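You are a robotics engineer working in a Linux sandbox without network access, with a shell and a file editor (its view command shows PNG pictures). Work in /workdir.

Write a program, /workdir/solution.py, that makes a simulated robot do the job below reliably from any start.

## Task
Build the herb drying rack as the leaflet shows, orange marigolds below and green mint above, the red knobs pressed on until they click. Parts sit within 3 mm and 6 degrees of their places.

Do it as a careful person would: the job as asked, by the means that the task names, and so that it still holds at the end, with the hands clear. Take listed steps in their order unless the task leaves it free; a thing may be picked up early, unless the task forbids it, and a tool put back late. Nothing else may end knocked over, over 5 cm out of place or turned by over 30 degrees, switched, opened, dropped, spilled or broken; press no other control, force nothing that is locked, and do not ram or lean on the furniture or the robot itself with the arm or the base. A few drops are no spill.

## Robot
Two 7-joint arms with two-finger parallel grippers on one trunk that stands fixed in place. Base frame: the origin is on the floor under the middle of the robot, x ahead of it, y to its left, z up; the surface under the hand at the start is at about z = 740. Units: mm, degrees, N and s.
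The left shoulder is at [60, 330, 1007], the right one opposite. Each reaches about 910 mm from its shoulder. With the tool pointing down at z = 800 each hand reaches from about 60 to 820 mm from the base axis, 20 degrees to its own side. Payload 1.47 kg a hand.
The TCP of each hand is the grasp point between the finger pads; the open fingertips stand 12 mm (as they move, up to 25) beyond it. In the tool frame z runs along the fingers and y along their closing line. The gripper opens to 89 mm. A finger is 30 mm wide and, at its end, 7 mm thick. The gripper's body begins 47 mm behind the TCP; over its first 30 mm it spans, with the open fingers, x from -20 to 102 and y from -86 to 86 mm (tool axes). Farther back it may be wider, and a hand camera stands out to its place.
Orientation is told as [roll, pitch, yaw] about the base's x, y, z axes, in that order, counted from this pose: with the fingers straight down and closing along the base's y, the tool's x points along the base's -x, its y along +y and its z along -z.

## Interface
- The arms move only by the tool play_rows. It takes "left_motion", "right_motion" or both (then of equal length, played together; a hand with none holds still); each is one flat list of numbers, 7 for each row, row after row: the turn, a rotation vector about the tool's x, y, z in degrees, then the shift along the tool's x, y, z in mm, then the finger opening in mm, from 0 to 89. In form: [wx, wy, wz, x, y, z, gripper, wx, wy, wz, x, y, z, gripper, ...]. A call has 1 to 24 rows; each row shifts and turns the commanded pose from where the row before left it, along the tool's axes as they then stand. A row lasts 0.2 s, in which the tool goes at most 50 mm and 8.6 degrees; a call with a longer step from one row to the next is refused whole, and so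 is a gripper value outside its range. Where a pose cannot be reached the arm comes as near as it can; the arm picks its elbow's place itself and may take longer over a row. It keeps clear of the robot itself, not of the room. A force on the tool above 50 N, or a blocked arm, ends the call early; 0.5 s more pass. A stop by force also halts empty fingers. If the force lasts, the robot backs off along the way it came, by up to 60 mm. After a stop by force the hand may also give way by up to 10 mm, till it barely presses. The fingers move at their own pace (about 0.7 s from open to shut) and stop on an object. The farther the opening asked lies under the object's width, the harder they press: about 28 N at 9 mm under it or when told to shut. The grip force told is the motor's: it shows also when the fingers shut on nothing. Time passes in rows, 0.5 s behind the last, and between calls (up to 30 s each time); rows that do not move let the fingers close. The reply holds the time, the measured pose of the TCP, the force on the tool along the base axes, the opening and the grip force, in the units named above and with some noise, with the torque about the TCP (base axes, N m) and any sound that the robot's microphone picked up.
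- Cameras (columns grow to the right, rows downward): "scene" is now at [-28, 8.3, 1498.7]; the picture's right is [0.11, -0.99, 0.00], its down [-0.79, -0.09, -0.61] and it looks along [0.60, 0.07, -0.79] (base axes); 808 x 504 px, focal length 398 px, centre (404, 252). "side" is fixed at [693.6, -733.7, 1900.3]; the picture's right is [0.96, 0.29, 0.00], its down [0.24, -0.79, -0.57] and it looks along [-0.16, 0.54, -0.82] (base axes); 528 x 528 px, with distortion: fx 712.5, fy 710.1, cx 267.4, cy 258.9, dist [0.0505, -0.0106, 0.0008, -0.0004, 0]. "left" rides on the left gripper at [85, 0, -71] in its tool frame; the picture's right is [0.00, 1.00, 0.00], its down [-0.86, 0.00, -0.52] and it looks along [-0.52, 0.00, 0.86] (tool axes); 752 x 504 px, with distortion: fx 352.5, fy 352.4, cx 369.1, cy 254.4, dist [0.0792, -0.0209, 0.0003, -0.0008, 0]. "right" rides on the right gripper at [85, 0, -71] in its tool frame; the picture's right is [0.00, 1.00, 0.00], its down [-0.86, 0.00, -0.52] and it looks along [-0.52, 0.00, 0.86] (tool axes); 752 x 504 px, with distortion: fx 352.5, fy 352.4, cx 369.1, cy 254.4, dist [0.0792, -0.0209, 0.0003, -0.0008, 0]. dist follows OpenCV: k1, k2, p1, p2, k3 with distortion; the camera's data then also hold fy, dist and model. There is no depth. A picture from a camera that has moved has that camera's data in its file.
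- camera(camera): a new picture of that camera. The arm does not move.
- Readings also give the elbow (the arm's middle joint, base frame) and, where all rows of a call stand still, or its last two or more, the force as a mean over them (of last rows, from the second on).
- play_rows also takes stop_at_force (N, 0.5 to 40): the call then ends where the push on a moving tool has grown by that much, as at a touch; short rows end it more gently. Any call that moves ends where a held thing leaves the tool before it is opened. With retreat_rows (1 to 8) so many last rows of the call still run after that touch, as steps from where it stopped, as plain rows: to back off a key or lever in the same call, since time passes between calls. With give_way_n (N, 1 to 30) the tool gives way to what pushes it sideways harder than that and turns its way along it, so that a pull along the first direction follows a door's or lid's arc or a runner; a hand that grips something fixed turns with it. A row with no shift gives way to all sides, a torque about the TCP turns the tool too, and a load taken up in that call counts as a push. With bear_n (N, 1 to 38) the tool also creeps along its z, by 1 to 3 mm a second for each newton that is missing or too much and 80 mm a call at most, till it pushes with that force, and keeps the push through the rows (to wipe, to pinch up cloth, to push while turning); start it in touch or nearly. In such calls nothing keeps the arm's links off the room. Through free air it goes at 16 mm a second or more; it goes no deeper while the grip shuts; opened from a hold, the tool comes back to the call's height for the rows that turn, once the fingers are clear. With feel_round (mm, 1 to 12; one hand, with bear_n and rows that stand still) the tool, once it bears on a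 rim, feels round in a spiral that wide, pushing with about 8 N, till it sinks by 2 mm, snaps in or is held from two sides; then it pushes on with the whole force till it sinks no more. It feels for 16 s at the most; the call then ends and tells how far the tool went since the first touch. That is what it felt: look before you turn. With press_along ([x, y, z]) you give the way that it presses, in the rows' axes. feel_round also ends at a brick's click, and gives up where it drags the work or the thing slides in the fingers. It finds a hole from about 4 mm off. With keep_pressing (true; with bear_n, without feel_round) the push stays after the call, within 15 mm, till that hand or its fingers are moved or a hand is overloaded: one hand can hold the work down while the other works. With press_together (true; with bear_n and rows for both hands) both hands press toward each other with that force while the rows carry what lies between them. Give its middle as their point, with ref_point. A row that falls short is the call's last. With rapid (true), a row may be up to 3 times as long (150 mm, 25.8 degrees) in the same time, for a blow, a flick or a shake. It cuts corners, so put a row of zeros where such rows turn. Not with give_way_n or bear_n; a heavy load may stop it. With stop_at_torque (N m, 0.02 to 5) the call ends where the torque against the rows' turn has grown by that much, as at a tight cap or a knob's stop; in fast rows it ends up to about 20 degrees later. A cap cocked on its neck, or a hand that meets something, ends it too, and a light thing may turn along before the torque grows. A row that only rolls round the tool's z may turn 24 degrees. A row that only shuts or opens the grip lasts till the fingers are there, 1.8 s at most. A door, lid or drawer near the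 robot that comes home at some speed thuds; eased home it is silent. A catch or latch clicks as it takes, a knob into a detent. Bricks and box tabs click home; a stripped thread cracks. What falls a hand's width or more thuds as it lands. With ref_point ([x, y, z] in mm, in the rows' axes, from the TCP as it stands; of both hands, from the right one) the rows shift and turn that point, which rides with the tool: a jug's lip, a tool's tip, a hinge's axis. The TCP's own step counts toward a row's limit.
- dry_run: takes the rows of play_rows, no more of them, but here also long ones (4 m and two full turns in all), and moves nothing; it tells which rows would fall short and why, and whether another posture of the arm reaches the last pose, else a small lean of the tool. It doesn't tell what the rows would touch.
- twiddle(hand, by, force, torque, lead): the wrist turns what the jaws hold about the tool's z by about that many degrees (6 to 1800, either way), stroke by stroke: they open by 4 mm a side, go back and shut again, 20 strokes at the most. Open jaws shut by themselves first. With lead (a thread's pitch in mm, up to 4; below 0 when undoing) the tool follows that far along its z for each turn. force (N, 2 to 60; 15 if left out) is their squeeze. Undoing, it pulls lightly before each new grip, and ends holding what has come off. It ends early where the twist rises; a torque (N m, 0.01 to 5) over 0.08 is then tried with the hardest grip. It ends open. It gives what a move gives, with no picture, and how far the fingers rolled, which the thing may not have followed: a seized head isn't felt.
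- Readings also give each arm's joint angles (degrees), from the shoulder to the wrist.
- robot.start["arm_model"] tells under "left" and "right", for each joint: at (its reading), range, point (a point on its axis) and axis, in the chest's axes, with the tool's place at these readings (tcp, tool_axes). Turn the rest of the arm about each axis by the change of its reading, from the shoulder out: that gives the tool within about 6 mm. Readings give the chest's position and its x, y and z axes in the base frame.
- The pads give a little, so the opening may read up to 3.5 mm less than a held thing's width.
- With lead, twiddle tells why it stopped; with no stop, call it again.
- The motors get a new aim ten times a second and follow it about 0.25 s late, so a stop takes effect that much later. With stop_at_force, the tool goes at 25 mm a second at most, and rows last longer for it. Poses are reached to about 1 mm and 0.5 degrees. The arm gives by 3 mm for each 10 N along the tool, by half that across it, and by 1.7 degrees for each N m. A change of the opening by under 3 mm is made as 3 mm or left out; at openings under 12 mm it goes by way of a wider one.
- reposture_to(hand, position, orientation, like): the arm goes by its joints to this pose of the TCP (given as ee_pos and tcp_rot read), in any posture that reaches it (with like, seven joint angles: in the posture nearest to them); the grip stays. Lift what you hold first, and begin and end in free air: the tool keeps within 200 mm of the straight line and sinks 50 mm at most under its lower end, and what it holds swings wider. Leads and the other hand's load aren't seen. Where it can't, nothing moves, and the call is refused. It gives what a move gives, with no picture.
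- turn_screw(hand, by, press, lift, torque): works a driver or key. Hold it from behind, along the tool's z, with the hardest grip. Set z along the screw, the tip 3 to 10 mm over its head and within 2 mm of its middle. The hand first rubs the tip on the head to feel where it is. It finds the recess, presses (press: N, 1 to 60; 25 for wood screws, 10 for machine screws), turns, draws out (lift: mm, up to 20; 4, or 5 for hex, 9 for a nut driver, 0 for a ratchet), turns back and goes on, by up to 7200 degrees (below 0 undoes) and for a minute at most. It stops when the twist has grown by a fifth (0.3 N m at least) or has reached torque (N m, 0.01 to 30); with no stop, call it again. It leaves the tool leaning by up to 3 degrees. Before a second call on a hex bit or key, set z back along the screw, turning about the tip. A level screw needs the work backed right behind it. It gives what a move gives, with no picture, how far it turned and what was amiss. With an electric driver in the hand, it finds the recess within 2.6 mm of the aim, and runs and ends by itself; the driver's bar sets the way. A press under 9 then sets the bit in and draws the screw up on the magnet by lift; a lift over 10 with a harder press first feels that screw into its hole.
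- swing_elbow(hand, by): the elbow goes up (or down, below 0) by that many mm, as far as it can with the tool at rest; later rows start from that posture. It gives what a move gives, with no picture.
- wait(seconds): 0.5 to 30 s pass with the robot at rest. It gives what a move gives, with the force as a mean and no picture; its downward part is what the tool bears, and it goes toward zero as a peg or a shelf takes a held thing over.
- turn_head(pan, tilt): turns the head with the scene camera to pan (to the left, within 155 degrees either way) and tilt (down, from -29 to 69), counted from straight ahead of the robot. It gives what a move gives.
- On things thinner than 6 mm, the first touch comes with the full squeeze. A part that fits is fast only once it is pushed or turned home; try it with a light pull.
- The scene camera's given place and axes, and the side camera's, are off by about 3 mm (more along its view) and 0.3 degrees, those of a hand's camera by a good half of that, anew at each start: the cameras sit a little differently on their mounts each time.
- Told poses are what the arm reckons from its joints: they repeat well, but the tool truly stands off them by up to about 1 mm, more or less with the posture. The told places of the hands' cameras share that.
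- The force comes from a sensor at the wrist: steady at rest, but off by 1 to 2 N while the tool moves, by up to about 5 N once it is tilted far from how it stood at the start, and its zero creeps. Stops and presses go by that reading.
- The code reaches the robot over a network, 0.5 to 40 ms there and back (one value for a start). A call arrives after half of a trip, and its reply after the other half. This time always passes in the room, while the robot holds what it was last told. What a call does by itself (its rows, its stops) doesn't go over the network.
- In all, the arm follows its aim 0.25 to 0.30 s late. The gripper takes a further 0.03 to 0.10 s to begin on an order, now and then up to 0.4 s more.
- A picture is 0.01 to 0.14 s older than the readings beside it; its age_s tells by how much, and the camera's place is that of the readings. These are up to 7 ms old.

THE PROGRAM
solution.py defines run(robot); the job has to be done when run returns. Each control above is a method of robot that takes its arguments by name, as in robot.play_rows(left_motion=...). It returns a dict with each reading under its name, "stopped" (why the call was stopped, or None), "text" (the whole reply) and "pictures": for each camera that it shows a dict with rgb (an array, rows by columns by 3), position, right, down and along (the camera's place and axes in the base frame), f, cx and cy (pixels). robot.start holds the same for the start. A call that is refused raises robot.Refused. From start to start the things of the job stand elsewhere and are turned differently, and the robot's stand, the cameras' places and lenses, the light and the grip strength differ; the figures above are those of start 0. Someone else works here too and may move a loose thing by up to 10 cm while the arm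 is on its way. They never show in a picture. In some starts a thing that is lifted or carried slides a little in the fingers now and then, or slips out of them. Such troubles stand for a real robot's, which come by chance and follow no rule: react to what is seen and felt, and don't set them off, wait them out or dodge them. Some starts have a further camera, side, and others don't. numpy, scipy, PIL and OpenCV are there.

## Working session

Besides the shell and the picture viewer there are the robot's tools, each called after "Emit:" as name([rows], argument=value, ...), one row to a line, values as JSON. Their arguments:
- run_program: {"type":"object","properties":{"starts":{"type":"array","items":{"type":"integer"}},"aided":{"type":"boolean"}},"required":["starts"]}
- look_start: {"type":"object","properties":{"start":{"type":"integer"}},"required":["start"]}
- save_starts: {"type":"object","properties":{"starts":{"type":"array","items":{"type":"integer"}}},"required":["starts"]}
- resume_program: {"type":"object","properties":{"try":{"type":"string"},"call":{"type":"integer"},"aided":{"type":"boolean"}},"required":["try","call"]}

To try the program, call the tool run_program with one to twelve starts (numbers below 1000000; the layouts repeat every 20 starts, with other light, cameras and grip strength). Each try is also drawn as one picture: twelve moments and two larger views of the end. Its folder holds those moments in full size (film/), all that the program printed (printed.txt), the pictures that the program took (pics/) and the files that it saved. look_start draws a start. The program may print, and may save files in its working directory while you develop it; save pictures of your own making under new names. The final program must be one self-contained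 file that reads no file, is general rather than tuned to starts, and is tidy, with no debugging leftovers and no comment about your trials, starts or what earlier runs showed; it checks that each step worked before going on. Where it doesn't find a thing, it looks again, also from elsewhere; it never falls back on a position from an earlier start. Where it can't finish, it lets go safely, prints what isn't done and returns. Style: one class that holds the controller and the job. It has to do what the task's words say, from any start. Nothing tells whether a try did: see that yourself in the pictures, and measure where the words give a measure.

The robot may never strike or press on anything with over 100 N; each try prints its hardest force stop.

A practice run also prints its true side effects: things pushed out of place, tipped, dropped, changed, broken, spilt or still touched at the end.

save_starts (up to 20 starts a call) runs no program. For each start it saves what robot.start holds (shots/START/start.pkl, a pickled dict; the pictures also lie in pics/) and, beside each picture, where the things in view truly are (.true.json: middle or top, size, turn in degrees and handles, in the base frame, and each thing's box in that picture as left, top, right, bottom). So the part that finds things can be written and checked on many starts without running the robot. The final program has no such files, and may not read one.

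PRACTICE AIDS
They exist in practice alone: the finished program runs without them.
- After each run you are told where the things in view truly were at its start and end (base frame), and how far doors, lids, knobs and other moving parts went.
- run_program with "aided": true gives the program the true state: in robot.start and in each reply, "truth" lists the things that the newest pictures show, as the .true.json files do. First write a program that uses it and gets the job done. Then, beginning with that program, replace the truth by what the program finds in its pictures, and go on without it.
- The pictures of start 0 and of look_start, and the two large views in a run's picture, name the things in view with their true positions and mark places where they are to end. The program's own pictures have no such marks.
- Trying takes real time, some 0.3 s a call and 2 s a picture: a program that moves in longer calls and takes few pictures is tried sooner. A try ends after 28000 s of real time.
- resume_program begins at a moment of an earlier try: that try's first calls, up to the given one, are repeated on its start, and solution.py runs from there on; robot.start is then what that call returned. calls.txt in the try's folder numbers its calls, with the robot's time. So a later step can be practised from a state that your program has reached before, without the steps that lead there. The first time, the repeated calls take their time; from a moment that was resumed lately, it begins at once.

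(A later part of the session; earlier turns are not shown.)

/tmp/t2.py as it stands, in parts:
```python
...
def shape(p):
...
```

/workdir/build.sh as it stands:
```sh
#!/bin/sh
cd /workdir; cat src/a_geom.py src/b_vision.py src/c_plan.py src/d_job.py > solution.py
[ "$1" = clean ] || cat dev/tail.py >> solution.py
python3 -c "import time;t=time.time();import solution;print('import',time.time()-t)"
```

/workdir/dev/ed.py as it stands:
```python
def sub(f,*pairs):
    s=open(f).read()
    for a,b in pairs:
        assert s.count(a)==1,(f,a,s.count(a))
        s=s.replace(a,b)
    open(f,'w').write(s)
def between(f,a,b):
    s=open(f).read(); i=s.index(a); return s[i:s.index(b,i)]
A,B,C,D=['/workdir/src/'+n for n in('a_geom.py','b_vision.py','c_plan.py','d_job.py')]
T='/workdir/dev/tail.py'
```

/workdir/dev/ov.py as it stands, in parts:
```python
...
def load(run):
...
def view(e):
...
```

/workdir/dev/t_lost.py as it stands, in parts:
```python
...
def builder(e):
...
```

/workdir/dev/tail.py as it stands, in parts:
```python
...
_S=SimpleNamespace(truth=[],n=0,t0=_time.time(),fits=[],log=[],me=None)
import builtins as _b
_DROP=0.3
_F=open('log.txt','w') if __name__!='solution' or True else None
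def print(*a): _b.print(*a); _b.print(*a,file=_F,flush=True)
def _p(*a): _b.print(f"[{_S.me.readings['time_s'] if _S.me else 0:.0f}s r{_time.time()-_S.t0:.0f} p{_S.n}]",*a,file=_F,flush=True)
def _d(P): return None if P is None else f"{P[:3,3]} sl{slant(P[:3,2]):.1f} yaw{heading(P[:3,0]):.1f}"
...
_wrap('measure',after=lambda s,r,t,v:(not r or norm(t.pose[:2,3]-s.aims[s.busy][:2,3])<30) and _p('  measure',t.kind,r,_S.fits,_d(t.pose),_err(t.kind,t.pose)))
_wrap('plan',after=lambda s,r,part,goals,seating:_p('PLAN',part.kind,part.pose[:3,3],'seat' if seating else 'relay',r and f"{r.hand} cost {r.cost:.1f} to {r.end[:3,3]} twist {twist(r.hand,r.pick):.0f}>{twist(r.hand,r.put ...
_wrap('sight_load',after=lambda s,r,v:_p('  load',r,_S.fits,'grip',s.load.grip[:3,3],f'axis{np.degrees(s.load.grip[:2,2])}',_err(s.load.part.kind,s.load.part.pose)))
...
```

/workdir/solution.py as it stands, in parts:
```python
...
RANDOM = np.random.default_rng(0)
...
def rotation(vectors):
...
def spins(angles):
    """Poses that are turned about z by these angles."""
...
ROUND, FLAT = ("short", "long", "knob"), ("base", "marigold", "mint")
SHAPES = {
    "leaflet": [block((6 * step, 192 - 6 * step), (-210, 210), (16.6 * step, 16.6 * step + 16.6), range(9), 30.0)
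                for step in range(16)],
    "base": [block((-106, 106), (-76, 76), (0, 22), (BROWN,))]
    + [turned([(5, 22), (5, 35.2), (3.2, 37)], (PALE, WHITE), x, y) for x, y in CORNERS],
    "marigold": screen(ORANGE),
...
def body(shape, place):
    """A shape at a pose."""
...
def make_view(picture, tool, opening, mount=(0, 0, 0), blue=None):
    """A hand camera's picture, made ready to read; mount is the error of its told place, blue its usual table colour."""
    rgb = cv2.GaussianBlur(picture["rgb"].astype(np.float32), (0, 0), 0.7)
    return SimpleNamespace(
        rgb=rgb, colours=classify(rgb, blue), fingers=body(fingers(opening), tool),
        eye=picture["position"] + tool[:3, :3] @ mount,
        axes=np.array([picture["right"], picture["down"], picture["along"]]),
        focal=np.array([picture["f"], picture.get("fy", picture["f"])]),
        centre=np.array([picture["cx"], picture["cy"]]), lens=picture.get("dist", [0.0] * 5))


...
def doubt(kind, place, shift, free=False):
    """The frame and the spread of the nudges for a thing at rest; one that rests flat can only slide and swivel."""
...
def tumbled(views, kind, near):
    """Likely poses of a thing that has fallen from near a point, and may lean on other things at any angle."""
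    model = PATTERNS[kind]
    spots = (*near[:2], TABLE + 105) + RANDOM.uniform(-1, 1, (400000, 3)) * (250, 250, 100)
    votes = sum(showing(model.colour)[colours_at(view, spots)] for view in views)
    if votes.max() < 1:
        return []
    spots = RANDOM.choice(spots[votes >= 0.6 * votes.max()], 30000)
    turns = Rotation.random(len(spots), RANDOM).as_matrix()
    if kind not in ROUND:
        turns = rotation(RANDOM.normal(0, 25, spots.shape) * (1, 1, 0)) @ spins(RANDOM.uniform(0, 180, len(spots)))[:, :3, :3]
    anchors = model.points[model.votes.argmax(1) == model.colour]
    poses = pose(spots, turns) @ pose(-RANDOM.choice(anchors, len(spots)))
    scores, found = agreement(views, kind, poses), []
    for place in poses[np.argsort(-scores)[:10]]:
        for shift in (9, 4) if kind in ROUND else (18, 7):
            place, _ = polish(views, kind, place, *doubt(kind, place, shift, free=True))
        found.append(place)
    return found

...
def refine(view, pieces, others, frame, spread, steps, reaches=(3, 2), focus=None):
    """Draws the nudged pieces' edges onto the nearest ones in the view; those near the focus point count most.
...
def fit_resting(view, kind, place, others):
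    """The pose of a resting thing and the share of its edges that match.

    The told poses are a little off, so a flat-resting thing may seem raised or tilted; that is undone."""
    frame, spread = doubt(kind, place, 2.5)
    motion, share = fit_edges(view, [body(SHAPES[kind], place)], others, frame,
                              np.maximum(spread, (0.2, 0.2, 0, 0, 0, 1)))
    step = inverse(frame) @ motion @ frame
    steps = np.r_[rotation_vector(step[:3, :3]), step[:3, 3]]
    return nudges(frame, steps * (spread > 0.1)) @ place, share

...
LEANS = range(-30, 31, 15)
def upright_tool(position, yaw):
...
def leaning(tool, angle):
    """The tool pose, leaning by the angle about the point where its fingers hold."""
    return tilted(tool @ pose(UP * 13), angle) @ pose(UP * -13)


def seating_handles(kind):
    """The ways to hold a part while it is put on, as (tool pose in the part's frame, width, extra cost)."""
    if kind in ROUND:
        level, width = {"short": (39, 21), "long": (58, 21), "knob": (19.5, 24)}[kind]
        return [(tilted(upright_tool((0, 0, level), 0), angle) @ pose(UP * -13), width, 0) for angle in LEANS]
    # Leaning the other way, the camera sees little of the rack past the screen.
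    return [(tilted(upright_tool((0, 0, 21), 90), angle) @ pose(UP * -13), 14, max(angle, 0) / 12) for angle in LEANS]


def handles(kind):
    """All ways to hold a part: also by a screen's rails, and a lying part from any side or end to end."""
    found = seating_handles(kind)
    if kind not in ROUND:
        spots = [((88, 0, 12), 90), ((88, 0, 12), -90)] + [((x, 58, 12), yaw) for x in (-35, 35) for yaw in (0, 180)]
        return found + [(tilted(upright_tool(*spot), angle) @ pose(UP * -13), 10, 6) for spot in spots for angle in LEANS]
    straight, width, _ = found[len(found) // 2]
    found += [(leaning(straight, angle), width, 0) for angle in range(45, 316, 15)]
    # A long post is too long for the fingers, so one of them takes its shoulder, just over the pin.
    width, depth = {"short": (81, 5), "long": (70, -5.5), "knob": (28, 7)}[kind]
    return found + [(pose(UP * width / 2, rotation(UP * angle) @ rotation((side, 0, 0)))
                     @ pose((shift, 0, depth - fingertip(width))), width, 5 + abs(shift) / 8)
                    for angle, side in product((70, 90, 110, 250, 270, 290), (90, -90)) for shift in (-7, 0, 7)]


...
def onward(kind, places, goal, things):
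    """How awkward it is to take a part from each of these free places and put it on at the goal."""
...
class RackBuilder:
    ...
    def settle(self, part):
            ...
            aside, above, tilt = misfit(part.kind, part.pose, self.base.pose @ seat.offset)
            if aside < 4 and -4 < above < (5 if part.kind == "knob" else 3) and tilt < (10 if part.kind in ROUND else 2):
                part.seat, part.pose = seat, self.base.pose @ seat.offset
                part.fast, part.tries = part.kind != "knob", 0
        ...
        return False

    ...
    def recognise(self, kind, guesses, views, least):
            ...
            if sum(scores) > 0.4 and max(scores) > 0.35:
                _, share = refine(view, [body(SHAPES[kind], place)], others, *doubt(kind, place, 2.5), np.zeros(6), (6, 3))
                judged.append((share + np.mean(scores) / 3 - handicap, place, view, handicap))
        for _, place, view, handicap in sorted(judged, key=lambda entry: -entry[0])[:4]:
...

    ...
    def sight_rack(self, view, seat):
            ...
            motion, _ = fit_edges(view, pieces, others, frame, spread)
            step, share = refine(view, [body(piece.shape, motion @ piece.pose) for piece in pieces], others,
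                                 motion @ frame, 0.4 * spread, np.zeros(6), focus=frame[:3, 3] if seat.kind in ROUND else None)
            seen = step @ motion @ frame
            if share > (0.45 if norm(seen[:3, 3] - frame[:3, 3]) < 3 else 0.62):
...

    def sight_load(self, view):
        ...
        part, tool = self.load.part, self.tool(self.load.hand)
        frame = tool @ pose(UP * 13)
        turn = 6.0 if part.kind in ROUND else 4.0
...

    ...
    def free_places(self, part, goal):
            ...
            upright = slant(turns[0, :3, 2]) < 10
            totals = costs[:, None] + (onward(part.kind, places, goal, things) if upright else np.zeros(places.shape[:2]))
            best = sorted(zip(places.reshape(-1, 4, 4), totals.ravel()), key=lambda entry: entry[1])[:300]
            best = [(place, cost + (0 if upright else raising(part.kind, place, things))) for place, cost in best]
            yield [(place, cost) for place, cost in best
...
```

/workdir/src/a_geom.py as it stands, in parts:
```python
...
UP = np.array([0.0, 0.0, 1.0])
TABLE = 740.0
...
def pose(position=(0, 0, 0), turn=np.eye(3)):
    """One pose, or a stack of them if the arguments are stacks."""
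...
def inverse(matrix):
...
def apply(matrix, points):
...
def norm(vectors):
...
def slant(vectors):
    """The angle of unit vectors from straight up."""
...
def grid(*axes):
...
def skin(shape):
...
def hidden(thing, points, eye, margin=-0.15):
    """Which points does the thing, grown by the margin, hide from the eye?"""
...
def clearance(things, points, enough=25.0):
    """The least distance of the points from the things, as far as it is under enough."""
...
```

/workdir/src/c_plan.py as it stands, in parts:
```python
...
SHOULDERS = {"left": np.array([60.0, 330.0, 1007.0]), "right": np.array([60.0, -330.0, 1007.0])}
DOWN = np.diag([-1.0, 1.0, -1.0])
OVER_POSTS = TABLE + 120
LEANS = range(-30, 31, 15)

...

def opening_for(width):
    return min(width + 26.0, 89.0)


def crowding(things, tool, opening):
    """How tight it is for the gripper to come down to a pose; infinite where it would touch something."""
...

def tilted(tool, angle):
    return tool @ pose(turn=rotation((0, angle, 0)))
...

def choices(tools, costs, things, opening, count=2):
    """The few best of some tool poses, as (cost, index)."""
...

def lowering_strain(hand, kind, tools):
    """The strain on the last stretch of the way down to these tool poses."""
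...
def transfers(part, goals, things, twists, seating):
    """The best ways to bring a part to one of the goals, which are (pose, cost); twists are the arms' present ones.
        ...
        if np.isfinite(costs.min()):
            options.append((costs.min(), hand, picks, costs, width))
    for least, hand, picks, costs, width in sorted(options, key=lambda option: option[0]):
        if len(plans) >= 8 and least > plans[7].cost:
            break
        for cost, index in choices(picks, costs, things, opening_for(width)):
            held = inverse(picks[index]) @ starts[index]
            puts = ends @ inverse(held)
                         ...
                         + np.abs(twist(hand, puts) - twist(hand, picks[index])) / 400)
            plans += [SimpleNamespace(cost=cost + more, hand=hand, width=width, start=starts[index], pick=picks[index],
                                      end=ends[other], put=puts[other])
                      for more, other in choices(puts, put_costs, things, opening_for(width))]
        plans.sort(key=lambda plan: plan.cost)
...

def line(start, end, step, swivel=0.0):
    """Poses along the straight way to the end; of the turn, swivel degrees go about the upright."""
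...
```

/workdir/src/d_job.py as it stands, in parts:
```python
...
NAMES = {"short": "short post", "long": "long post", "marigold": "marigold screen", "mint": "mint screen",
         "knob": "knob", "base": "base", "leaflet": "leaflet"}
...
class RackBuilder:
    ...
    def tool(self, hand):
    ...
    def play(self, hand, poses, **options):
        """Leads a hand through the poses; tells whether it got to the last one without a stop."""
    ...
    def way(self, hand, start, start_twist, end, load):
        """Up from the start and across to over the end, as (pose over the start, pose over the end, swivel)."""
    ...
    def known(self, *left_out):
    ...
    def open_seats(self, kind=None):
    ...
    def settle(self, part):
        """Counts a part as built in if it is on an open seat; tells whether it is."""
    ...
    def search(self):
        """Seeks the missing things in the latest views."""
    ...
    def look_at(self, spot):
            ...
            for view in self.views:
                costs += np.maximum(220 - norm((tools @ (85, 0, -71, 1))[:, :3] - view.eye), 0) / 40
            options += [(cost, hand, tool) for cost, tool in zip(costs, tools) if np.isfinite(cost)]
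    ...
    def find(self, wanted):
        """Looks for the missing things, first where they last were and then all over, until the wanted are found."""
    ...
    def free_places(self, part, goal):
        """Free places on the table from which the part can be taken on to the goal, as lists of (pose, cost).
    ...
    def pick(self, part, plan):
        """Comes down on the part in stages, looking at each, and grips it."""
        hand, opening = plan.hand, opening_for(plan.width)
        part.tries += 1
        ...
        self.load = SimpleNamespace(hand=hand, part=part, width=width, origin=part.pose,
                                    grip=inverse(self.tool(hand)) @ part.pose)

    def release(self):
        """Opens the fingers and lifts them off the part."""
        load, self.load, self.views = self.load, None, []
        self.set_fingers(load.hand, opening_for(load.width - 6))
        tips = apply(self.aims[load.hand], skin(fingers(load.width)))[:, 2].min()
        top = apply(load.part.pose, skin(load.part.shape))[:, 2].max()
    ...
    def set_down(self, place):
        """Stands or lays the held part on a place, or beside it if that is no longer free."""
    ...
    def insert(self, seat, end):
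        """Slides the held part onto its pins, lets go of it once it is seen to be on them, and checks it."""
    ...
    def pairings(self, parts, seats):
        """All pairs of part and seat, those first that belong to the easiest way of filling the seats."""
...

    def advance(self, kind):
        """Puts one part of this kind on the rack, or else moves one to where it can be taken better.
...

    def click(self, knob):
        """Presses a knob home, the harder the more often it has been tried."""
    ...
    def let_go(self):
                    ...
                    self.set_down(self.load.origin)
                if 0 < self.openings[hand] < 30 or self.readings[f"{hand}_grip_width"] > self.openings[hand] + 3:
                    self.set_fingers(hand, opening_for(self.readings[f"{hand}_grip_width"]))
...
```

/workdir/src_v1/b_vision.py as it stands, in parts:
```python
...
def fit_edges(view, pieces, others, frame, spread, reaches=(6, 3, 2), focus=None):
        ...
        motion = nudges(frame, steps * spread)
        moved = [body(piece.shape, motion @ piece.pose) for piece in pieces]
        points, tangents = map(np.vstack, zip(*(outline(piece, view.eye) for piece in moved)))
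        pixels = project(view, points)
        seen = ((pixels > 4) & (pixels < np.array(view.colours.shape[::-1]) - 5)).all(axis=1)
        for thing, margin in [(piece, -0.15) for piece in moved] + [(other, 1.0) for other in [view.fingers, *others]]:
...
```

View /tmp/m.png

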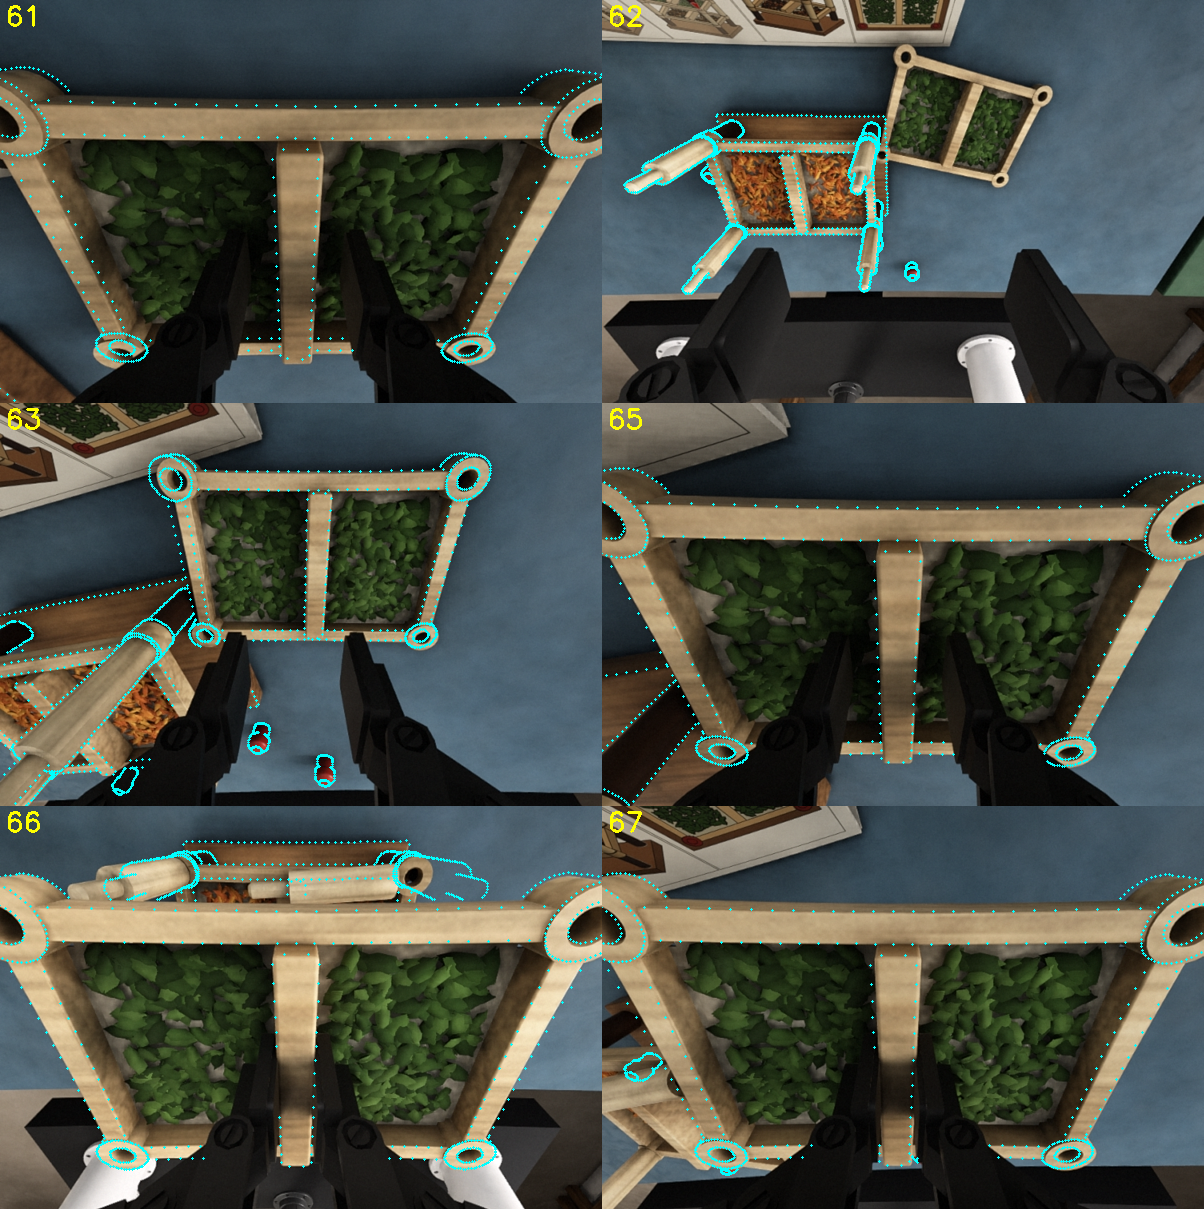

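```bash
cd /workdir; rm -rf src_v3; cp -r src src_v3; cat > /tmp/e.py <<'E'
import sys; sys.path[:0]=['dev']
from ed import *
sub(C,
('DOWN = np.diag([-1.0, 1.0, -1.0])\n','DOWN = np.diag([-1.0, 1.0, -1.0])\nCAMERA = pose((85, 0, -71))\n'),
('''def opening_for(width):
    return min(width + 26.0, 89.0)
''','''def opening_for(width, slack=26.0):
    return min(width + slack, 89.0)
'''),
('''def tilted(tool, angle):''','''def screened(things, tool, part):
    """The share of a part that the things hide from the hand's camera."""
    points, eye = apply(part.pose, skin(part.shape)[::7]), (tool @ CAMERA)[:3, 3]
    return np.any([hidden(thing, points, eye) for thing in things], axis=0).mean()


def tilted(tool, angle):'''),
(between(C,'def choices(','def lowering_strain'),'''def choices(tools, costs, things, opening, count=2, watched=None):
    """The few best of some tool poses, as (cost, index); from them the camera should see the watched part."""
    found = []
    for index in np.argsort(costs):
        if costs[index] >= (found[count - 1][0] if len(found) >= count else np.inf):
            break
        cost = costs[index] + crowding(things, tools[index], opening)
        if np.isfinite(cost):
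            found = sorted(found + [(cost + (6 * screened(things, tools[index], watched) if watched else 0), index)])
    return found[:count]


'''),
('''            options.append((costs.min(), hand, picks, costs, width))
    for least, hand, picks, costs, width in sorted(options, key=lambda option: option[0]):
        if len(plans) >= 8 and least > plans[7].cost:
            break
        for cost, index in choices(picks, costs, things, opening_for(width)):
''','''            options += [(costs + extra, hand, picks, width, opening_for(width, slack))
                        for slack, extra in ((26, 0), (12, 4))]
    for costs, hand, picks, width, opening in sorted(options, key=lambda option: option[0].min()):
        if len(plans) >= 8 and costs.min() > plans[7].cost:
            break
        for cost, index in choices(picks, costs, things, opening, watched=part):
'''),
('''            plans += [SimpleNamespace(cost=cost + more, hand=hand, width=width, start=starts[index], pick=picks[index],
                                      end=ends[other], put=puts[other])
''','''            plans += [SimpleNamespace(cost=cost + more, hand=hand, width=width, opening=opening, start=starts[index],
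                                      pick=picks[index], end=ends[other], put=puts[other])
'''),
('''def line(start, end, step''','''def way_out(part, things):
    """The shortest level shift that brings a part from under the things, so that it can be lifted."""
    points = apply(part.pose, skin(part.shape)[::3])
    column = np.vstack([points + UP * lift for lift in range(15, 150, 15)])
    shifts = grid(range(-80, 81, 10), range(-80, 81, 10), (0,))
    for shift in shifts[np.argsort(norm(shifts))] if clearance(things, points, 3.0) > -2.5 else ():
        passed = np.vstack([points + 2 * UP + share * shift for share in (0.25, 0.5, 0.75, 1)])
        if clearance(things, column + shift, 3.0) >= 3 and clearance(things, passed, 3.0) > -2.5:
            return shift
    return np.zeros(3)


def line(start, end, step'''))
sub(D,
('norm((tools @ (85, 0, -71, 1))[:, :3] - view.eye)','norm((tools @ CAMERA)[:, :3, 3] - view.eye)'),
('hand, opening = plan.hand, opening_for(plan.width)','hand, opening = plan.hand, plan.opening'),
('''                                    grip=inverse(self.tool(hand)) @ part.pose)

''','''                                    grip=inverse(self.tool(hand)) @ part.pose)
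        shift = way_out(part, self.known(part))
        if shift.any():
            self.play(hand, line(self.aims[hand], pose(shift + 2 * UP) @ self.aims[hand], 5), stop_at_force=6)
            self.load.origin = part.pose

'''),
('''                if 0 < self.openings[hand] < 30 or self.readings[f"{hand}_grip_width"] > self.openings[hand] + 3:''',
 '''                if self.readings[f"{hand}_grip_width"] > self.openings[hand] + 3:'''),
(between(D,'    def advance(self','    def click('),'''    def bring(self, parts):
        """Puts one of these parts on the rack, or else moves one to where it can be taken better; tells if it did."""
        pairs = self.pairings(parts, self.open_seats(parts[0].kind))[:len(parts)]
        for part, seat in pairs:
            plan = self.plan(part, [(self.base.pose @ seat.offset, 0)], seating=True)
            if plan:
                self.pick(part, plan)
                self.insert(seat, plan.end)
                return True
        for part, seat in pairs:
            for places in filter(None, self.free_places(part, self.base.pose @ seat.offset)):
                plan = self.plan(part, places, seating=False)
                if plan:
                    self.pick(part, plan)
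                    self.set_down(plan.end)
                    return True
        return False

    def advance(self, kind):
        """Goes on with a part of this kind; those that have fallen onto the rack come first, being in the way."""
        loose = [thing for thing in self.things if thing.kind == kind and not thing.seat]
        self.find([self.base, *loose])
        parts = [part for part in loose if part.pose is not None]
        if self.base.pose is None or not parts:
            raise LookupError(f"the {NAMES[kind if self.base.pose is not None else 'base']} is nowhere to be seen")
        if any([self.settle(part) for part in parts]):
            return
        if min(part.tries for part in parts) > 8:
            raise LookupError(f"a {NAMES[kind]} has failed too often")
        fallen = [part for part in parts if part.pose[2, 3] > TABLE + 15 and part.tries < 6]
        if not any(self.bring(group) for group in (fallen, parts) if group):
            raise LookupError(f"no arm can bring a {NAMES[kind]} to its place")

'''))
sub(T,('_DROP=0.3','_DROP=0.0'),(' w{r.width}"))',' w{r.width}/{r.opening}"))\n_wo=way_out\ndef way_out(p,t):\n    r=_wo(p,t)\n    if r.any(): _p("WAYOUT relay",r)\n    return r'))
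E
python3 /tmp/e.py; ./build.sh; cat dev/t_lost.py | head -30; awk 'length>120{print FILENAME": "FNR": "length}' src/*.py
```

```text
import 0.6210722923278809
import sys,time,re,os; sys.path[:0]=['.','dev']
from ov import *
np.set_printoptions(precision=1,suppress=True)
def cases(run):
    for l in open(f'runs/{run}/log.txt'):
        m=re.match(r'\[\d+s r\d+ p(\d+)\] LOSE (\w+) \[([^\]]*)\]',l)
        if m and m[2]!='base': yield int(m[1]),m[2],np.array(m[3].split(),float)
def builder(e):
    b=object.__new__(RackBuilder); b.load=None
    b.things=[SimpleNamespace(kind=k,shape=SHAPES[k],pose=P,last=None,seat=None,fast=False,tries=0) for k,P,s,h in e['things']]
    b.base=next(t for t in b.things if t.kind=='base')
    b.seats=[SimpleNamespace(kind=kind,offset=pose((x,y,level)),depth=depth) for kind,(level,depth) in STEPS.items() for x,y in (CORNERS if kind in ROUND else [(0,0)])]
    for t,(k,P,s,h) in zip(b.things,e['things']):
        if s: t.seat=min(b.seats,key=lambda q:norm((b.base.pose@q.offset-P)[:3,3])) if P is not None else True
    return b
if __name__=='__main__':
  S._p=lambda *a:None
  for run in sys.argv[1:]:
    run,*only=run.split(':')
    L=load(run)
    for p,kind,last in cases(run):
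        if only and str(p) not in only or p+1 not in L: continue
        b=builder(L[p+1]); th=next((t for t in b.things if t.kind==kind and t.pose is None),None)
        if th is None or b.base.pose is None: continue
        th.last=pose(last); b.missing=lambda:[th]*(th.pose is None); b.views=[]; t0=time.time()
        for n in range(p+1,p+5):
            if n not in L or not any(k==kind and P is None for k,P,s,h in L[n]['things']) and n>p+2: break
            b.views.append(view(L[n])); S._S.truth=L[n]['truth']; b.search()
            if th.pose is not None: break
        print(run,p,kind,'views',len(b.views),S._d(th.pose),th.pose is not None and S._err(kind,th.pose),S._S.fits,f'{time.time()-t0:.0f}s')
src/b_vision.py: 27: 121
src/b_vision.py: 268: 126
src/c_plan.py: 76: 122
src/d_job.py: 166: 121
src/d_job.py: 240: 123
src/d_job.py: 301: 127
src/d_job.py: 348: 122
```

```bash
cd /workdir; cat > /tmp/t.py <<'E'
import sys,time; sys.path[:0]=['.','dev']
from t_lost import *
S._p=print
L=load('017_start53'); b=builder(L[89])
b.area=Delaunay([P[:2,3] for k,P,s,h in L[3]['things'] if P is not None and k!='leaflet'])
part=next(t for t in b.things if t.pose is None); part.last=pose((506,47,965)); b.views=[view(L[89])]; S._S.truth=L[89]['truth']; b.search(); print(S._d(part.pose))
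seat=b.open_seats('knob')[0]
t0=time.time(); print(transfers(part,[(b.base.pose@seat.offset,0)],b.known(part),{'left':180,'right':180},True),time.time()-t0)
for places in b.free_places(part,b.base.pose@seat.offset):
    t0=time.time(); P=transfers(part,places,b.known(part),{'left':180,'right':180},False); print(len(places),time.time()-t0)
    for p in P[:3]: print('  ',p.hand,round(p.cost,1),p.width,p.opening,p.end[:3,3],slant(-p.pick[:3,2]),slant(-p.put[:3,2]))
L=load('017_start48'); b=builder(L[65]); part=next(t for t in b.things if t.kind=='mint'); t0=time.time(); print(way_out(part,b.known(part)),time.time()-t0)
E
python3 /tmp/t.py; time python3 dev/t_plan.py 10 2>&1 | cut -c1-150; grep PLAN log.txt | cut -c1-150
```

```text
found knob [473.5 107.7 911.5] sl82.0 yaw-122.2 ERR[ 1.1 -1.   1.4] tt82
[473.5 107.7 911.5] sl82.0 yaw-122.2
[] 0.1010890007019043
163 2.5565202236175537
208 4.006525039672852
   left 19.7 28 40 [409.8 279.8 749.5] 8.000040586984108 7.999999999999981
   left 19.7 28 40 [409.8 279.8 749.5] 8.0000405869842 7.999999999999981
   left 19.7 28 40 [510.2 249.8 749.5] 8.000040586984108 7.999999999999981
WAYOUT relay [  0. -10.   0.]
[  0. -10.   0.] 0.02261805534362793
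===== 10
[0s r14 p0] PLAN short [394.   8. 740.] seat right cost 0.1 to [496.5  61.4 762. ] twist 295>294 lean 0>0 w21/47
[0s r16 p0] PLAN short [363. 193. 740.] seat left cost 0.7 to [478.1 236.5 762. ] twist 185>184 lean 0>0 w21/47
[0s r19 p0] PLAN short [ 361. -234.  740.] seat left cost 0.4 to [611.9  73.5 762. ] twist 90>91 lean 0>0 w21/47
[0s r20 p0] PLAN short [297. 431. 740.] seat left cost 2.3 to [593.5 248.6 762. ] twist 73>75 lean 0>0 w21/47
[0s r20 p0] PLAN marigold [625. 520. 740.] seat left cost 0.3 to [545. 155. 812.] twist 120>206 lean 0>0 w14/40
[0s r21 p0] PLAN long [437. -31. 740.] seat left cost 0.0 to [496.5  61.4 828. ] twist 206>203 lean 0>0 w21/47
[0s r21 p0] PLAN long [510. 347. 740.] seat left cost 0.0 to [593.5 248.6 828. ] twist 196>195 lean 0>0 w21/47
[0s r22 p0] PLAN long [ 404. -219.  740.] seat left cost 0.0 to [611.9  73.5 828. ] twist 192>196 lean 0>0 w21/47
[0s r22 p0] PLAN long [294. 474. 740.] seat left cost 1.4 to [478.1 236.5 828. ] twist 198>199 lean 0>0 w21/47
[0s r23 p0] PLAN mint [605. -75. 740.] seat left cost 0.5 to [545. 155. 898.] twist 216>206 lean 0>0 w14/40
[0s r29 p0] PLAN knob [480.  14. 740.] seat left cost 3.3 to [611.9  73.5 914. ] twist 114>67 lean 15>15 w24/50
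[0s r33 p0] PLAN knob [377. 250. 740.] seat left cost 0.9 to [593.5 248.6 914. ] twist 70>75 lean 0>0 w24/50
[0s r37 p0] PLAN knob [285. 129. 740.] seat right cost 0.7 to [496.5  61.4 914. ] twist 289>294 lean 0>0 w24/50
[0s r43 p0] PLAN knob [323. 197. 740.] seat left cost 1.7 to [478.1 236.5 914. ] twist 76>79 lean 0>0 w24/50
real	0m43.357s
user	0m44.998s
sys	0m0.155s
```

```bash
cd /workdir; cat > /tmp/e.py <<'E'
import sys,re; sys.path[:0]=['dev']
from ed import *
sub(B,
('''"""A hand camera's picture, made ready to read; mount is the error of its told place, blue its usual table colour."""''',
 '''"""A hand camera's picture, made ready to read; mount is the error of its told place, blue the table's colour."""'''),
('''        turns = rotation(RANDOM.normal(0, 25, spots.shape) * (1, 1, 0)) @ spins(RANDOM.uniform(0, 180, len(spots)))[:, :3, :3]
''','''        tilts = rotation(RANDOM.normal(0, 25, spots.shape) * (1, 1, 0))
        turns = tilts @ rotation(np.outer(RANDOM.uniform(0, 180, len(spots)), UP))
'''))
sub(C,
('''        return found + [(tilted(upright_tool(*spot), angle) @ pose(UP * -13), 10, 6) for spot in spots for angle in LEANS]
''','''        return found + [(holding(*spot, angle), 10, 6) for spot in spots for angle in LEANS]
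'''),
('''        return [(tilted(upright_tool((0, 0, level), 0), angle) @ pose(UP * -13), width, 0) for angle in LEANS]''',
 '''        return [(holding((0, 0, level), 0, angle), width, 0) for angle in LEANS]'''),
('''    return [(tilted(upright_tool((0, 0, 21), 90), angle) @ pose(UP * -13), 14, max(angle, 0) / 12) for angle in LEANS]''',
 '''    return [(holding((0, 0, 21), 90, angle), 14, max(angle, 0) / 12) for angle in LEANS]'''),
('''    return tilted(tool @ pose(UP * 13), angle) @ pose(UP * -13)
''','''    return tilted(tool @ PADS, angle) @ inverse(PADS)


def holding(point, yaw, lean):
    """The tool pose in which the fingers hold at a point."""
    return tilted(upright_tool(point, yaw), lean) @ inverse(PADS)
'''),
('CAMERA = pose((85, 0, -71))\n','CAMERA, PADS = pose((85, 0, -71)), pose((0, 0, 13))\n'),
('clearance(things, column + shift, 3.0) >= 3 and','clearance(things, column + shift, 5.0) >= 5 and'))
sub(D,
('frame = tool @ pose(UP * 13)','frame = tool @ PADS'),
('''            if aside < 4 and -4 < above < (5 if part.kind == "knob" else 3) and tilt < (10 if part.kind in ROUND else 2):
''','''            highest, steepest = 5 if part.kind == "knob" else 3, 10 if part.kind in ROUND else 2
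            if aside < 4 and -4 < above < highest and tilt < steepest:
'''),
('''                _, share = refine(view, [body(SHAPES[kind], place)], others, *doubt(kind, place, 2.5), np.zeros(6), (6, 3))
''','''                frame, spread = doubt(kind, place, 2.5)
                _, share = refine(view, [body(SHAPES[kind], place)], others, frame, spread, np.zeros(6), (6, 3))
'''),
('''            step, share = refine(view, [body(piece.shape, motion @ piece.pose) for piece in pieces], others,
                                 motion @ frame, 0.4 * spread, np.zeros(6), focus=frame[:3, 3] if seat.kind in ROUND else None)
''','''            moved = [body(piece.shape, motion @ piece.pose) for piece in pieces]
            step, share = refine(view, moved, others, motion @ frame, 0.4 * spread, np.zeros(6),
                                 focus=frame[:3, 3] if seat.kind in ROUND else None)
'''),
('''            totals = costs[:, None] + (onward(part.kind, places, goal, things) if upright else np.zeros(places.shape[:2]))
            best = sorted(zip(places.reshape(-1, 4, 4), totals.ravel()), key=lambda entry: entry[1])[:300]
''','''            later = onward(part.kind, places, goal, things) if upright else np.zeros(places.shape[:2])
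            totals = (costs[:, None] + later).ravel()
            best = sorted(zip(places.reshape(-1, 4, 4), totals), key=lambda entry: entry[1])[:300]
'''))
# two blank lines before each section heading
for f in (A,B,C,D):
    s=open(f).read()
    s=re.sub(r'\n+(# -{64} )',r'\n\n\n\1',s)
    if f!=A: s='\n\n'+s.lstrip('\n')
    open(f,'w').write(s.rstrip('\n')+'\n')
E
python3 /tmp/e.py; ./build.sh clean; awk 'length>120{print FILENAME": "FNR": "length}' solution.py; grep -n -B3 -A2 '^# ------' solution.py | head -80
python3 - <<'E'
import ast,re,builtins,symtable
s=open('/workdir/solution.py').read(); t=ast.parse(s)
names=[n.name for n in ast.walk(t) if isinstance(n,(ast.FunctionDef,ast.ClassDef))]
names+=[x.id for n in t.body if isinstance(n,ast.Assign) for tg in n.targets for x in ast.walk(tg) if isinstance(x,ast.Name)]
names+=[a.asname or a.name for n in t.body if isinstance(n,(ast.Import,ast.ImportFrom)) for a in n.names]
print('unused',[n for n in names if len(re.findall(r'\b'+n+r'\b',s))<2])
top=symtable.symtable(s,'s','exec'); G={x.get_name() for x in top.get_symbols() if x.is_assigned() or x.is_imported() or x.is_namespace()}
def walk(tb):
    for x in tb.get_symbols():
        if x.is_global() and x.get_name() not in G and not hasattr(builtins,x.get_name()): print('undefined',tb.get_name(),x.get_name())
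        if tb.get_type()=='function' and x.is_local() and not x.is_referenced() and not x.is_free() and x.get_name() not in('_','.0','self') and not any(x.get_name() in [y.get_name() for y in c.get_symbols()] for c in tb.get_children()): print('unused local',tb.get_name(),x.get_name())
    for c in tb.get_children(): walk(c)
walk(top)
meths={n.name for c in t.body if isinstance(c,ast.ClassDef) for n in c.body if isinstance(n,ast.FunctionDef)}
attrs={n.attr for n in ast.walk(t) if isinstance(n,ast.Attribute) and isinstance(n.value,ast.Name) and n.value.id=='self'}
st={n.attr for n in ast.walk(t) if isinstance(n,ast.Attribute) and isinstance(n.ctx,ast.Store)}
print('self?',attrs-meths-st, len(s.splitlines()))
E
```

```text
import 0.5790925025939941
20-UNKNOWN, BLUE, PALE, BROWN, DARK, RED, ORANGE, GREEN, WHITE = range(9)
21-
22-
23:# ---------------------------------------------------------------- poses
24-
25-
--
86-    return np.c_[radius * np.cos(angles), radius * np.sin(angles), np.full(count, height)]
87-
88-
89:# ---------------------------------------------------------------- shapes
90-# A shape is a list of solids. Each solid knows the colours that it may show and points on its skin.
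91-
--
301-    return apply(thing.pose, np.vstack(points)), np.vstack(tangents) @ thing.pose[:3, :3].T
302-
303-
304:# ---------------------------------------------------------------- pictures
305-
306-
--
403-    return SimpleNamespace(**{**vars(view), "colours": colours})
404-
405-
406:# ---------------------------------------------------------------- finding things by their colours
407-# A pattern lists points of a thing, with what each colour that is seen there says for or against the thing.
408-
--
581-    return found
582-
583-
584:# ---------------------------------------------------------------- measuring things by their edges
585-
586-
--
670-    return nudges(frame, steps * (spread > 0.1)) @ place, share
671-
672-
673:# ---------------------------------------------------------------- arms and grasps
674-
675-SHOULDERS = {"left": np.array([60.0, 330.0, 1007.0]), "right": np.array([60.0, -330.0, 1007.0])}
--
881-    return first, last
882-
883-
884:# ---------------------------------------------------------------- the job
885-
886-# For each step, in the leaflet's order: the height of the part's foot over the table, and how deep the pins go in.
unused ['__init__']
unused local fingers tip
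unused local fingers pad
unused local hidden qc
unused local clearance radial
unused local clearance z
unused local round_pattern part
unused local refine edges
unused local screened points
unused local screened eye
unused local seating_handles level
unused local seating_handles width
unused local handles straight
unused local handles width
unused local handles depth
unused local pressing_tools top
unused local raising place
unused local raising straight
unused local known left_out
unused local open_seats kind
unused local free_places shape
unused local pairings effort
unused local pairings goals
unused local pairings part
unused local effort kind
unused local effort place
self? set() 1529
```

Emit:
run_program(starts=[104,107,110,119])

```text
start 104: the program ran to its end; ended at 495 s after 285 calls; force stops 0; side effects: none; picture: runs/018_start104/film.png
truly, at the start (base frame, mm): drying rack base middle [553.0, 173.0, 758.0], turned 79.0 degrees; marigold screen middle [618.0, 453.0, 753.0], turned 26.0 degrees; mint screen middle [616.0, -88.0, 753.0], turned 5.0 degrees; short post middle [414.0, 85.0, 780.0], turned -5.0 degrees; long post middle [450.0, 469.0, 789.0], turned -111.0 degrees; short post middle [428.0, -227.0, 780.0], turned 154.0 degrees; long post middle [450.0, -182.0, 789.0], turned -102.0 degrees; short post middle [693.0, 249.0, 780.0], turned -89.0 degrees; long post middle [448.0, 411.0, 789.0], turned -127.0 degrees; short post middle [379.0, -90.0, 780.0], turned 43.0 degrees; long post middle [506.0, -212.0, 789.0], turned -97.0 degrees; post knob middle [446.0, 550.0, 754.0], turned 108.0 degrees; post knob middle [466.0, 351.0, 754.0], turned -159.0 degrees; post knob middle [368.0, 382.0, 754.0],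 turned 179.0 degrees; post knob middle [366.0, 68.0, 754.0], turned -94.0 degrees
truly, at the end (base frame, mm): drying rack base middle [553.0, 173.0, 758.0], turned 79.0 degrees; marigold screen middle [553.0, 173.0, 825.0], turned 79.0 degrees; mint screen middle [553.0, 173.0, 911.0], turned -101.0 degrees; short post middle [512.0, 270.0, 802.0], turned 29.0 degrees; long post middle [626.0, 249.0, 877.0], turned -137.0 degrees; short post middle [594.0, 76.0, 802.0], turned -171.0 degrees; long post middle [594.0, 76.0, 877.0], turned -68.0 degrees; short post middle [626.0, 249.0, 802.0], turned -84.0 degrees; long post middle [513.0, 270.0, 877.0], turned -153.0 degrees; short post middle [480.0, 98.0, 802.0], turned 48.0 degrees; long post middle [480.0, 98.0, 877.0], turned -62.0 degrees; post knob middle [627.0, 249.0, 928.0], turned 67.0 degrees; post knob middle [593.0, 76.0, 928.0], turned 174.0 degrees; post knob middle [512.0, 270.0, 928.0], turned 167.0 degrees; post knob middle [480.0, 98.0, 928.0], turned -104.0 degrees; lavender basket middle [475.0, -675.0, 763.0], turned -90.0 degrees
The rack is built.

start 107: the program ran to its end; ended at 488 s after 290 calls; force stops 0; side effects: none; picture: runs/018_start107/film.png
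truly, at the start (base frame, mm): drying rack base middle [560.0, 126.0, 758.0], turned 72.0 degrees; marigold screen middle [553.0, 442.0, 753.0], turned -72.0 degrees; mint screen middle [692.0, -260.0, 753.0], turned 6.0 degrees; short post middle [513.0, 293.0, 780.0], turned 119.0 degrees; long post middle [412.0, 275.0, 789.0], turned -57.0 degrees; short post middle [580.0, -104.0, 780.0], turned -30.0 degrees; long post middle [345.0, -231.0, 789.0], turned -127.0 degrees; short post middle [395.0, 160.0, 780.0], turned -92.0 degrees; long post middle [365.0, 368.0, 789.0], turned -122.0 degrees; short post middle [352.0, -15.0, 780.0], turned 32.0 degrees; long post middle [384.0, -289.0, 789.0], turned -72.0 degrees; post knob middle [397.0, 214.0, 754.0], turned 0.0 degrees; post knob middle [411.0, 33.0, 754.0], turned 74.0 degrees; post knob middle [304.0, 349.0, 754.0], turned -6.0 degrees; post knob middle [625.0, -94.0, 754.0], turned -22.0 degrees
truly, at the end (base frame, mm): drying rack base middle [560.0, 126.0, 758.0], turned 72.0 degrees; marigold screen middle [561.0, 126.0, 825.0], turned -108.0 degrees; mint screen middle [561.0, 126.0, 911.0], turned 72.0 degrees; short post middle [642.0, 192.0, 802.0], turned 117.0 degrees; long post middle [642.0, 192.0, 877.0], turned -61.0 degrees; short post middle [589.0, 25.0, 802.0], turned -18.0 degrees; long post middle [589.0, 25.0, 877.0], turned -99.0 degrees; short post middle [531.0, 227.0, 802.0], turned -80.0 degrees; long post middle [532.0, 227.0, 877.0], turned -139.0 degrees; short post middle [479.0, 60.0, 802.0], turned 29.0 degrees; long post middle [479.0, 60.0, 877.0], turned -29.0 degrees; post knob middle [532.0, 227.0, 928.0], turned 12.0 degrees; post knob middle [589.0,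 25.0, 928.0], turned 86.0 degrees; post knob middle [642.0, 192.0, 928.0], turned -98.0 degrees; post knob middle [479.0, 60.0, 928.0], turned 6.0 degrees; lavender basket middle [424.0, -725.0, 763.0], turned -90.0 degrees
The rack is built.

start 110: the program ran to its end; ended at 523 s after 296 calls; force stops 0; side effects: none; picture: runs/018_start110/film.png
truly, at the start (base frame, mm): drying rack base middle [545.0, 155.0, 758.0], turned -84.0 degrees; marigold screen middle [625.0, 520.0, 753.0], turned 49.0 degrees; mint screen middle [605.0, -75.0, 753.0], turned 89.0 degrees; short post middle [363.0, 193.0, 780.0], turned 11.0 degrees; long post middle [510.0, 347.0, 789.0], turned -57.0 degrees; short post middle [394.0, 8.0, 780.0], turned -170.0 degrees; long post middle [437.0, -31.0, 789.0], turned -108.0 degrees; short post middle [297.0, 431.0, 780.0], turned -159.0 degrees; long post middle [294.0, 474.0, 789.0], turned -70.0 degrees; short post middle [361.0, -234.0, 780.0], turned -17.0 degrees; long post middle [404.0, -219.0, 789.0], turned -106.0 degrees; post knob middle [323.0, 197.0, 754.0], turned 94.0 degrees; post knob middle [480.0, 14.0, 754.0], turned 175.0 degrees; post knob middle [285.0, 129.0, 754.0], turned 83.0 degrees; post knob middle [377.0, 250.0, 754.0], turned 146.0 degrees
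truly, at the end (base frame, mm): drying rack base middle [545.0, 155.0, 758.0], turned -84.0 degrees; marigold screen middle [545.0, 155.0, 825.0], turned 96.0 degrees; mint screen middle [545.0, 155.0, 911.0], turned 96.0 degrees; short post middle [478.0, 237.0, 802.0], turned 17.0 degrees; long post middle [594.0, 248.0, 877.0], turned -66.0 degrees; short post middle [496.0, 62.0, 802.0], turned -179.0 degrees; long post middle [496.0, 61.0, 877.0], turned -102.0 degrees; short post middle [594.0, 248.0, 802.0], turned 161.0 degrees; long post middle [479.0, 237.0, 877.0], turned -109.0 degrees; short post middle [611.0, 73.0, 802.0], turned 19.0 degrees; long post middle [611.0, 73.0, 877.0], turned -70.0 degrees; post knob middle [479.0, 237.0, 928.0], turned 115.0 degrees; post knob middle [611.0, 73.0, 928.0], turned -167.0 degrees; post knob middle [496.0, 62.0, 928.0], turned 57.0 degrees; post knob middle [594.0, 248.0, 928.0], turned 151.0 degrees; lavender basket middle [425.0, -675.0, 763.0], turned -90.0 degrees
The rack is built.

start 119: the program ran to its end; ended at 512 s after 291 calls; force stops 0; side effects: none; picture: runs/018_start119/film.png
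truly, at the start (base frame, mm): drying rack base middle [572.0, 23.0, 758.0], turned 166.0 degrees; marigold screen middle [635.0, 299.0, 753.0], turned 93.0 degrees; mint screen middle [585.0, -214.0, 753.0], turned 92.0 degrees; short post middle [362.0, 232.0, 780.0], turned 150.0 degrees; long post middle [468.0, 287.0, 789.0], turned -65.0 degrees; short post middle [385.0, -70.0, 780.0], turned -158.0 degrees; long post middle [439.0, -287.0, 789.0], turned -69.0 degrees; short post middle [424.0, 459.0, 780.0], turned -121.0 degrees; long post middle [551.0, 465.0, 789.0], turned -65.0 degrees; short post middle [336.0, -53.0, 780.0], turned 153.0 degrees; long post middle [505.0, -365.0, 789.0], turned -103.0 degrees; post knob middle [365.0, 167.0, 754.0], turned 152.0 degrees; post knob middle [517.0, 154.0, 754.0], turned -94.0 degrees; post knob middle [471.0, 237.0, 754.0], turned -66.0 degrees; post knob middle [351.0, -206.0, 754.0], turned -114.0 degrees; leaflet middle [842.0, 86.0, 873.0], turned -92.0 degrees
truly, at the end (base frame, mm): drying rack base middle [571.0, 23.0, 758.0], turned 166.0 degrees; marigold screen middle [572.0, 23.0, 825.0], turned -13.0 degrees; mint screen middle [572.0, 23.0, 911.0], turned 166.0 degrees; short post middle [500.0, 101.0, 802.0], turned 136.0 degrees; long post middle [500.0, 100.0, 877.0], turned -93.0 degrees; short post middle [472.0, -12.0, 802.0], turned -156.0 degrees; long post middle [473.0, -12.0, 877.0], turned -37.0 degrees; short post middle [671.0, 59.0, 803.0], turned -165.0 degrees; long post middle [671.0, 59.0, 877.0], turned -108.0 degrees; short post middle [643.0, -54.0, 802.0], turned 125.0 degrees; long post middle [644.0, -54.0, 877.0], turned -72.0 degrees; post knob middle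 [500.0, 100.0, 928.0], turned 152.0 degrees; post knob middle [644.0, -54.0, 928.0], turned 26.0 degrees; post knob middle [671.0, 59.0, 928.0], turned -78.0 degrees; post knob middle [473.0, -12.0, 928.0], turned -99.0 degrees; lavender basket middle [475.0, -775.0, 763.0], turned -90.0 degrees
The rack is built.
```

View /workdir/runs/018_start119/film.png

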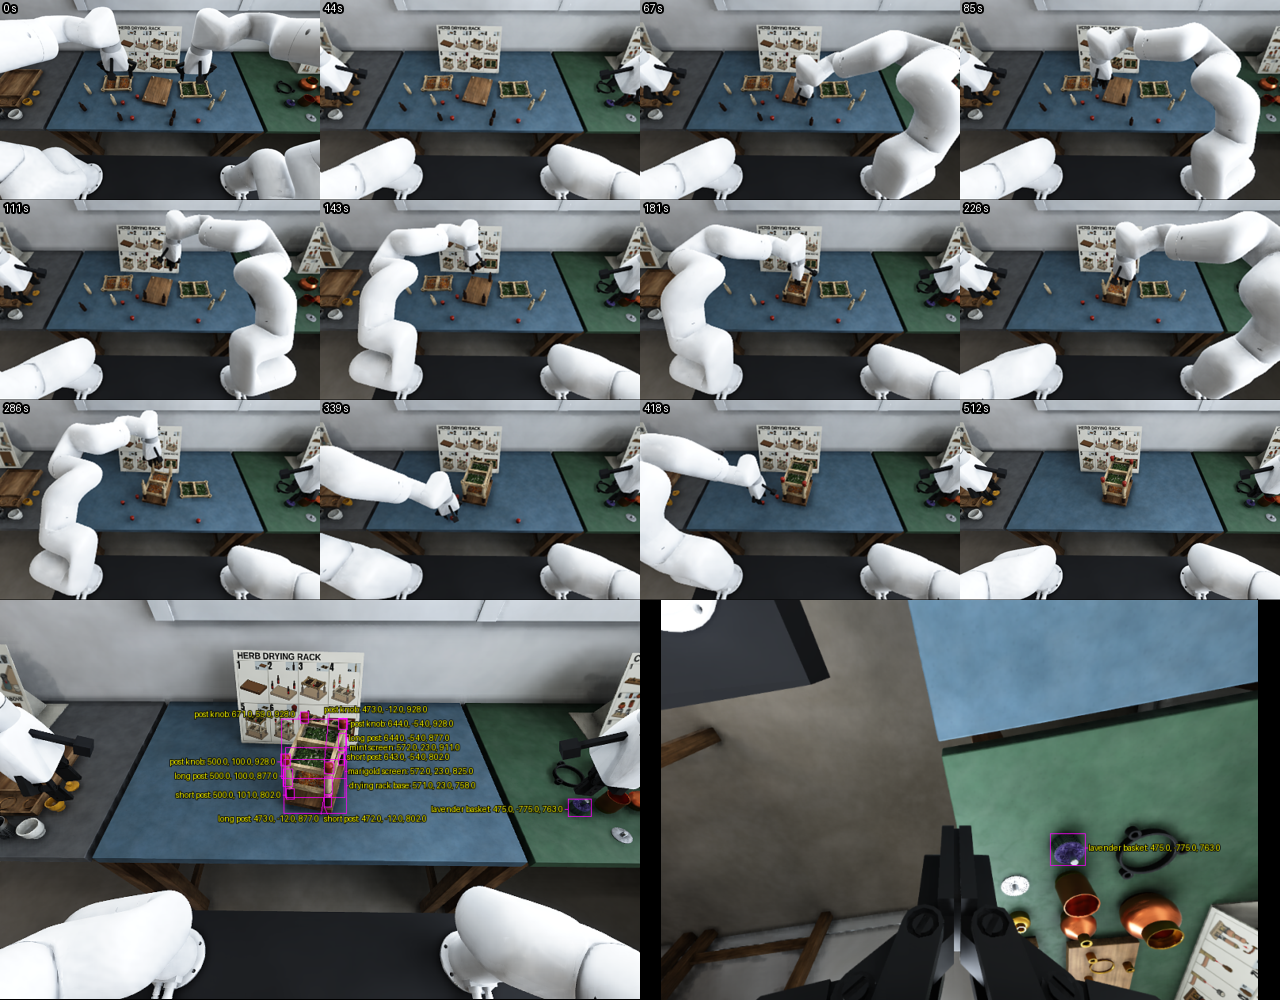

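```bash
cd /workdir; cp solution.py dev/solution_018.py; cat runs/018_start*/printed.txt
```

```text
The rack is built.
The rack is built.
The rack is built.
The rack is built.
```

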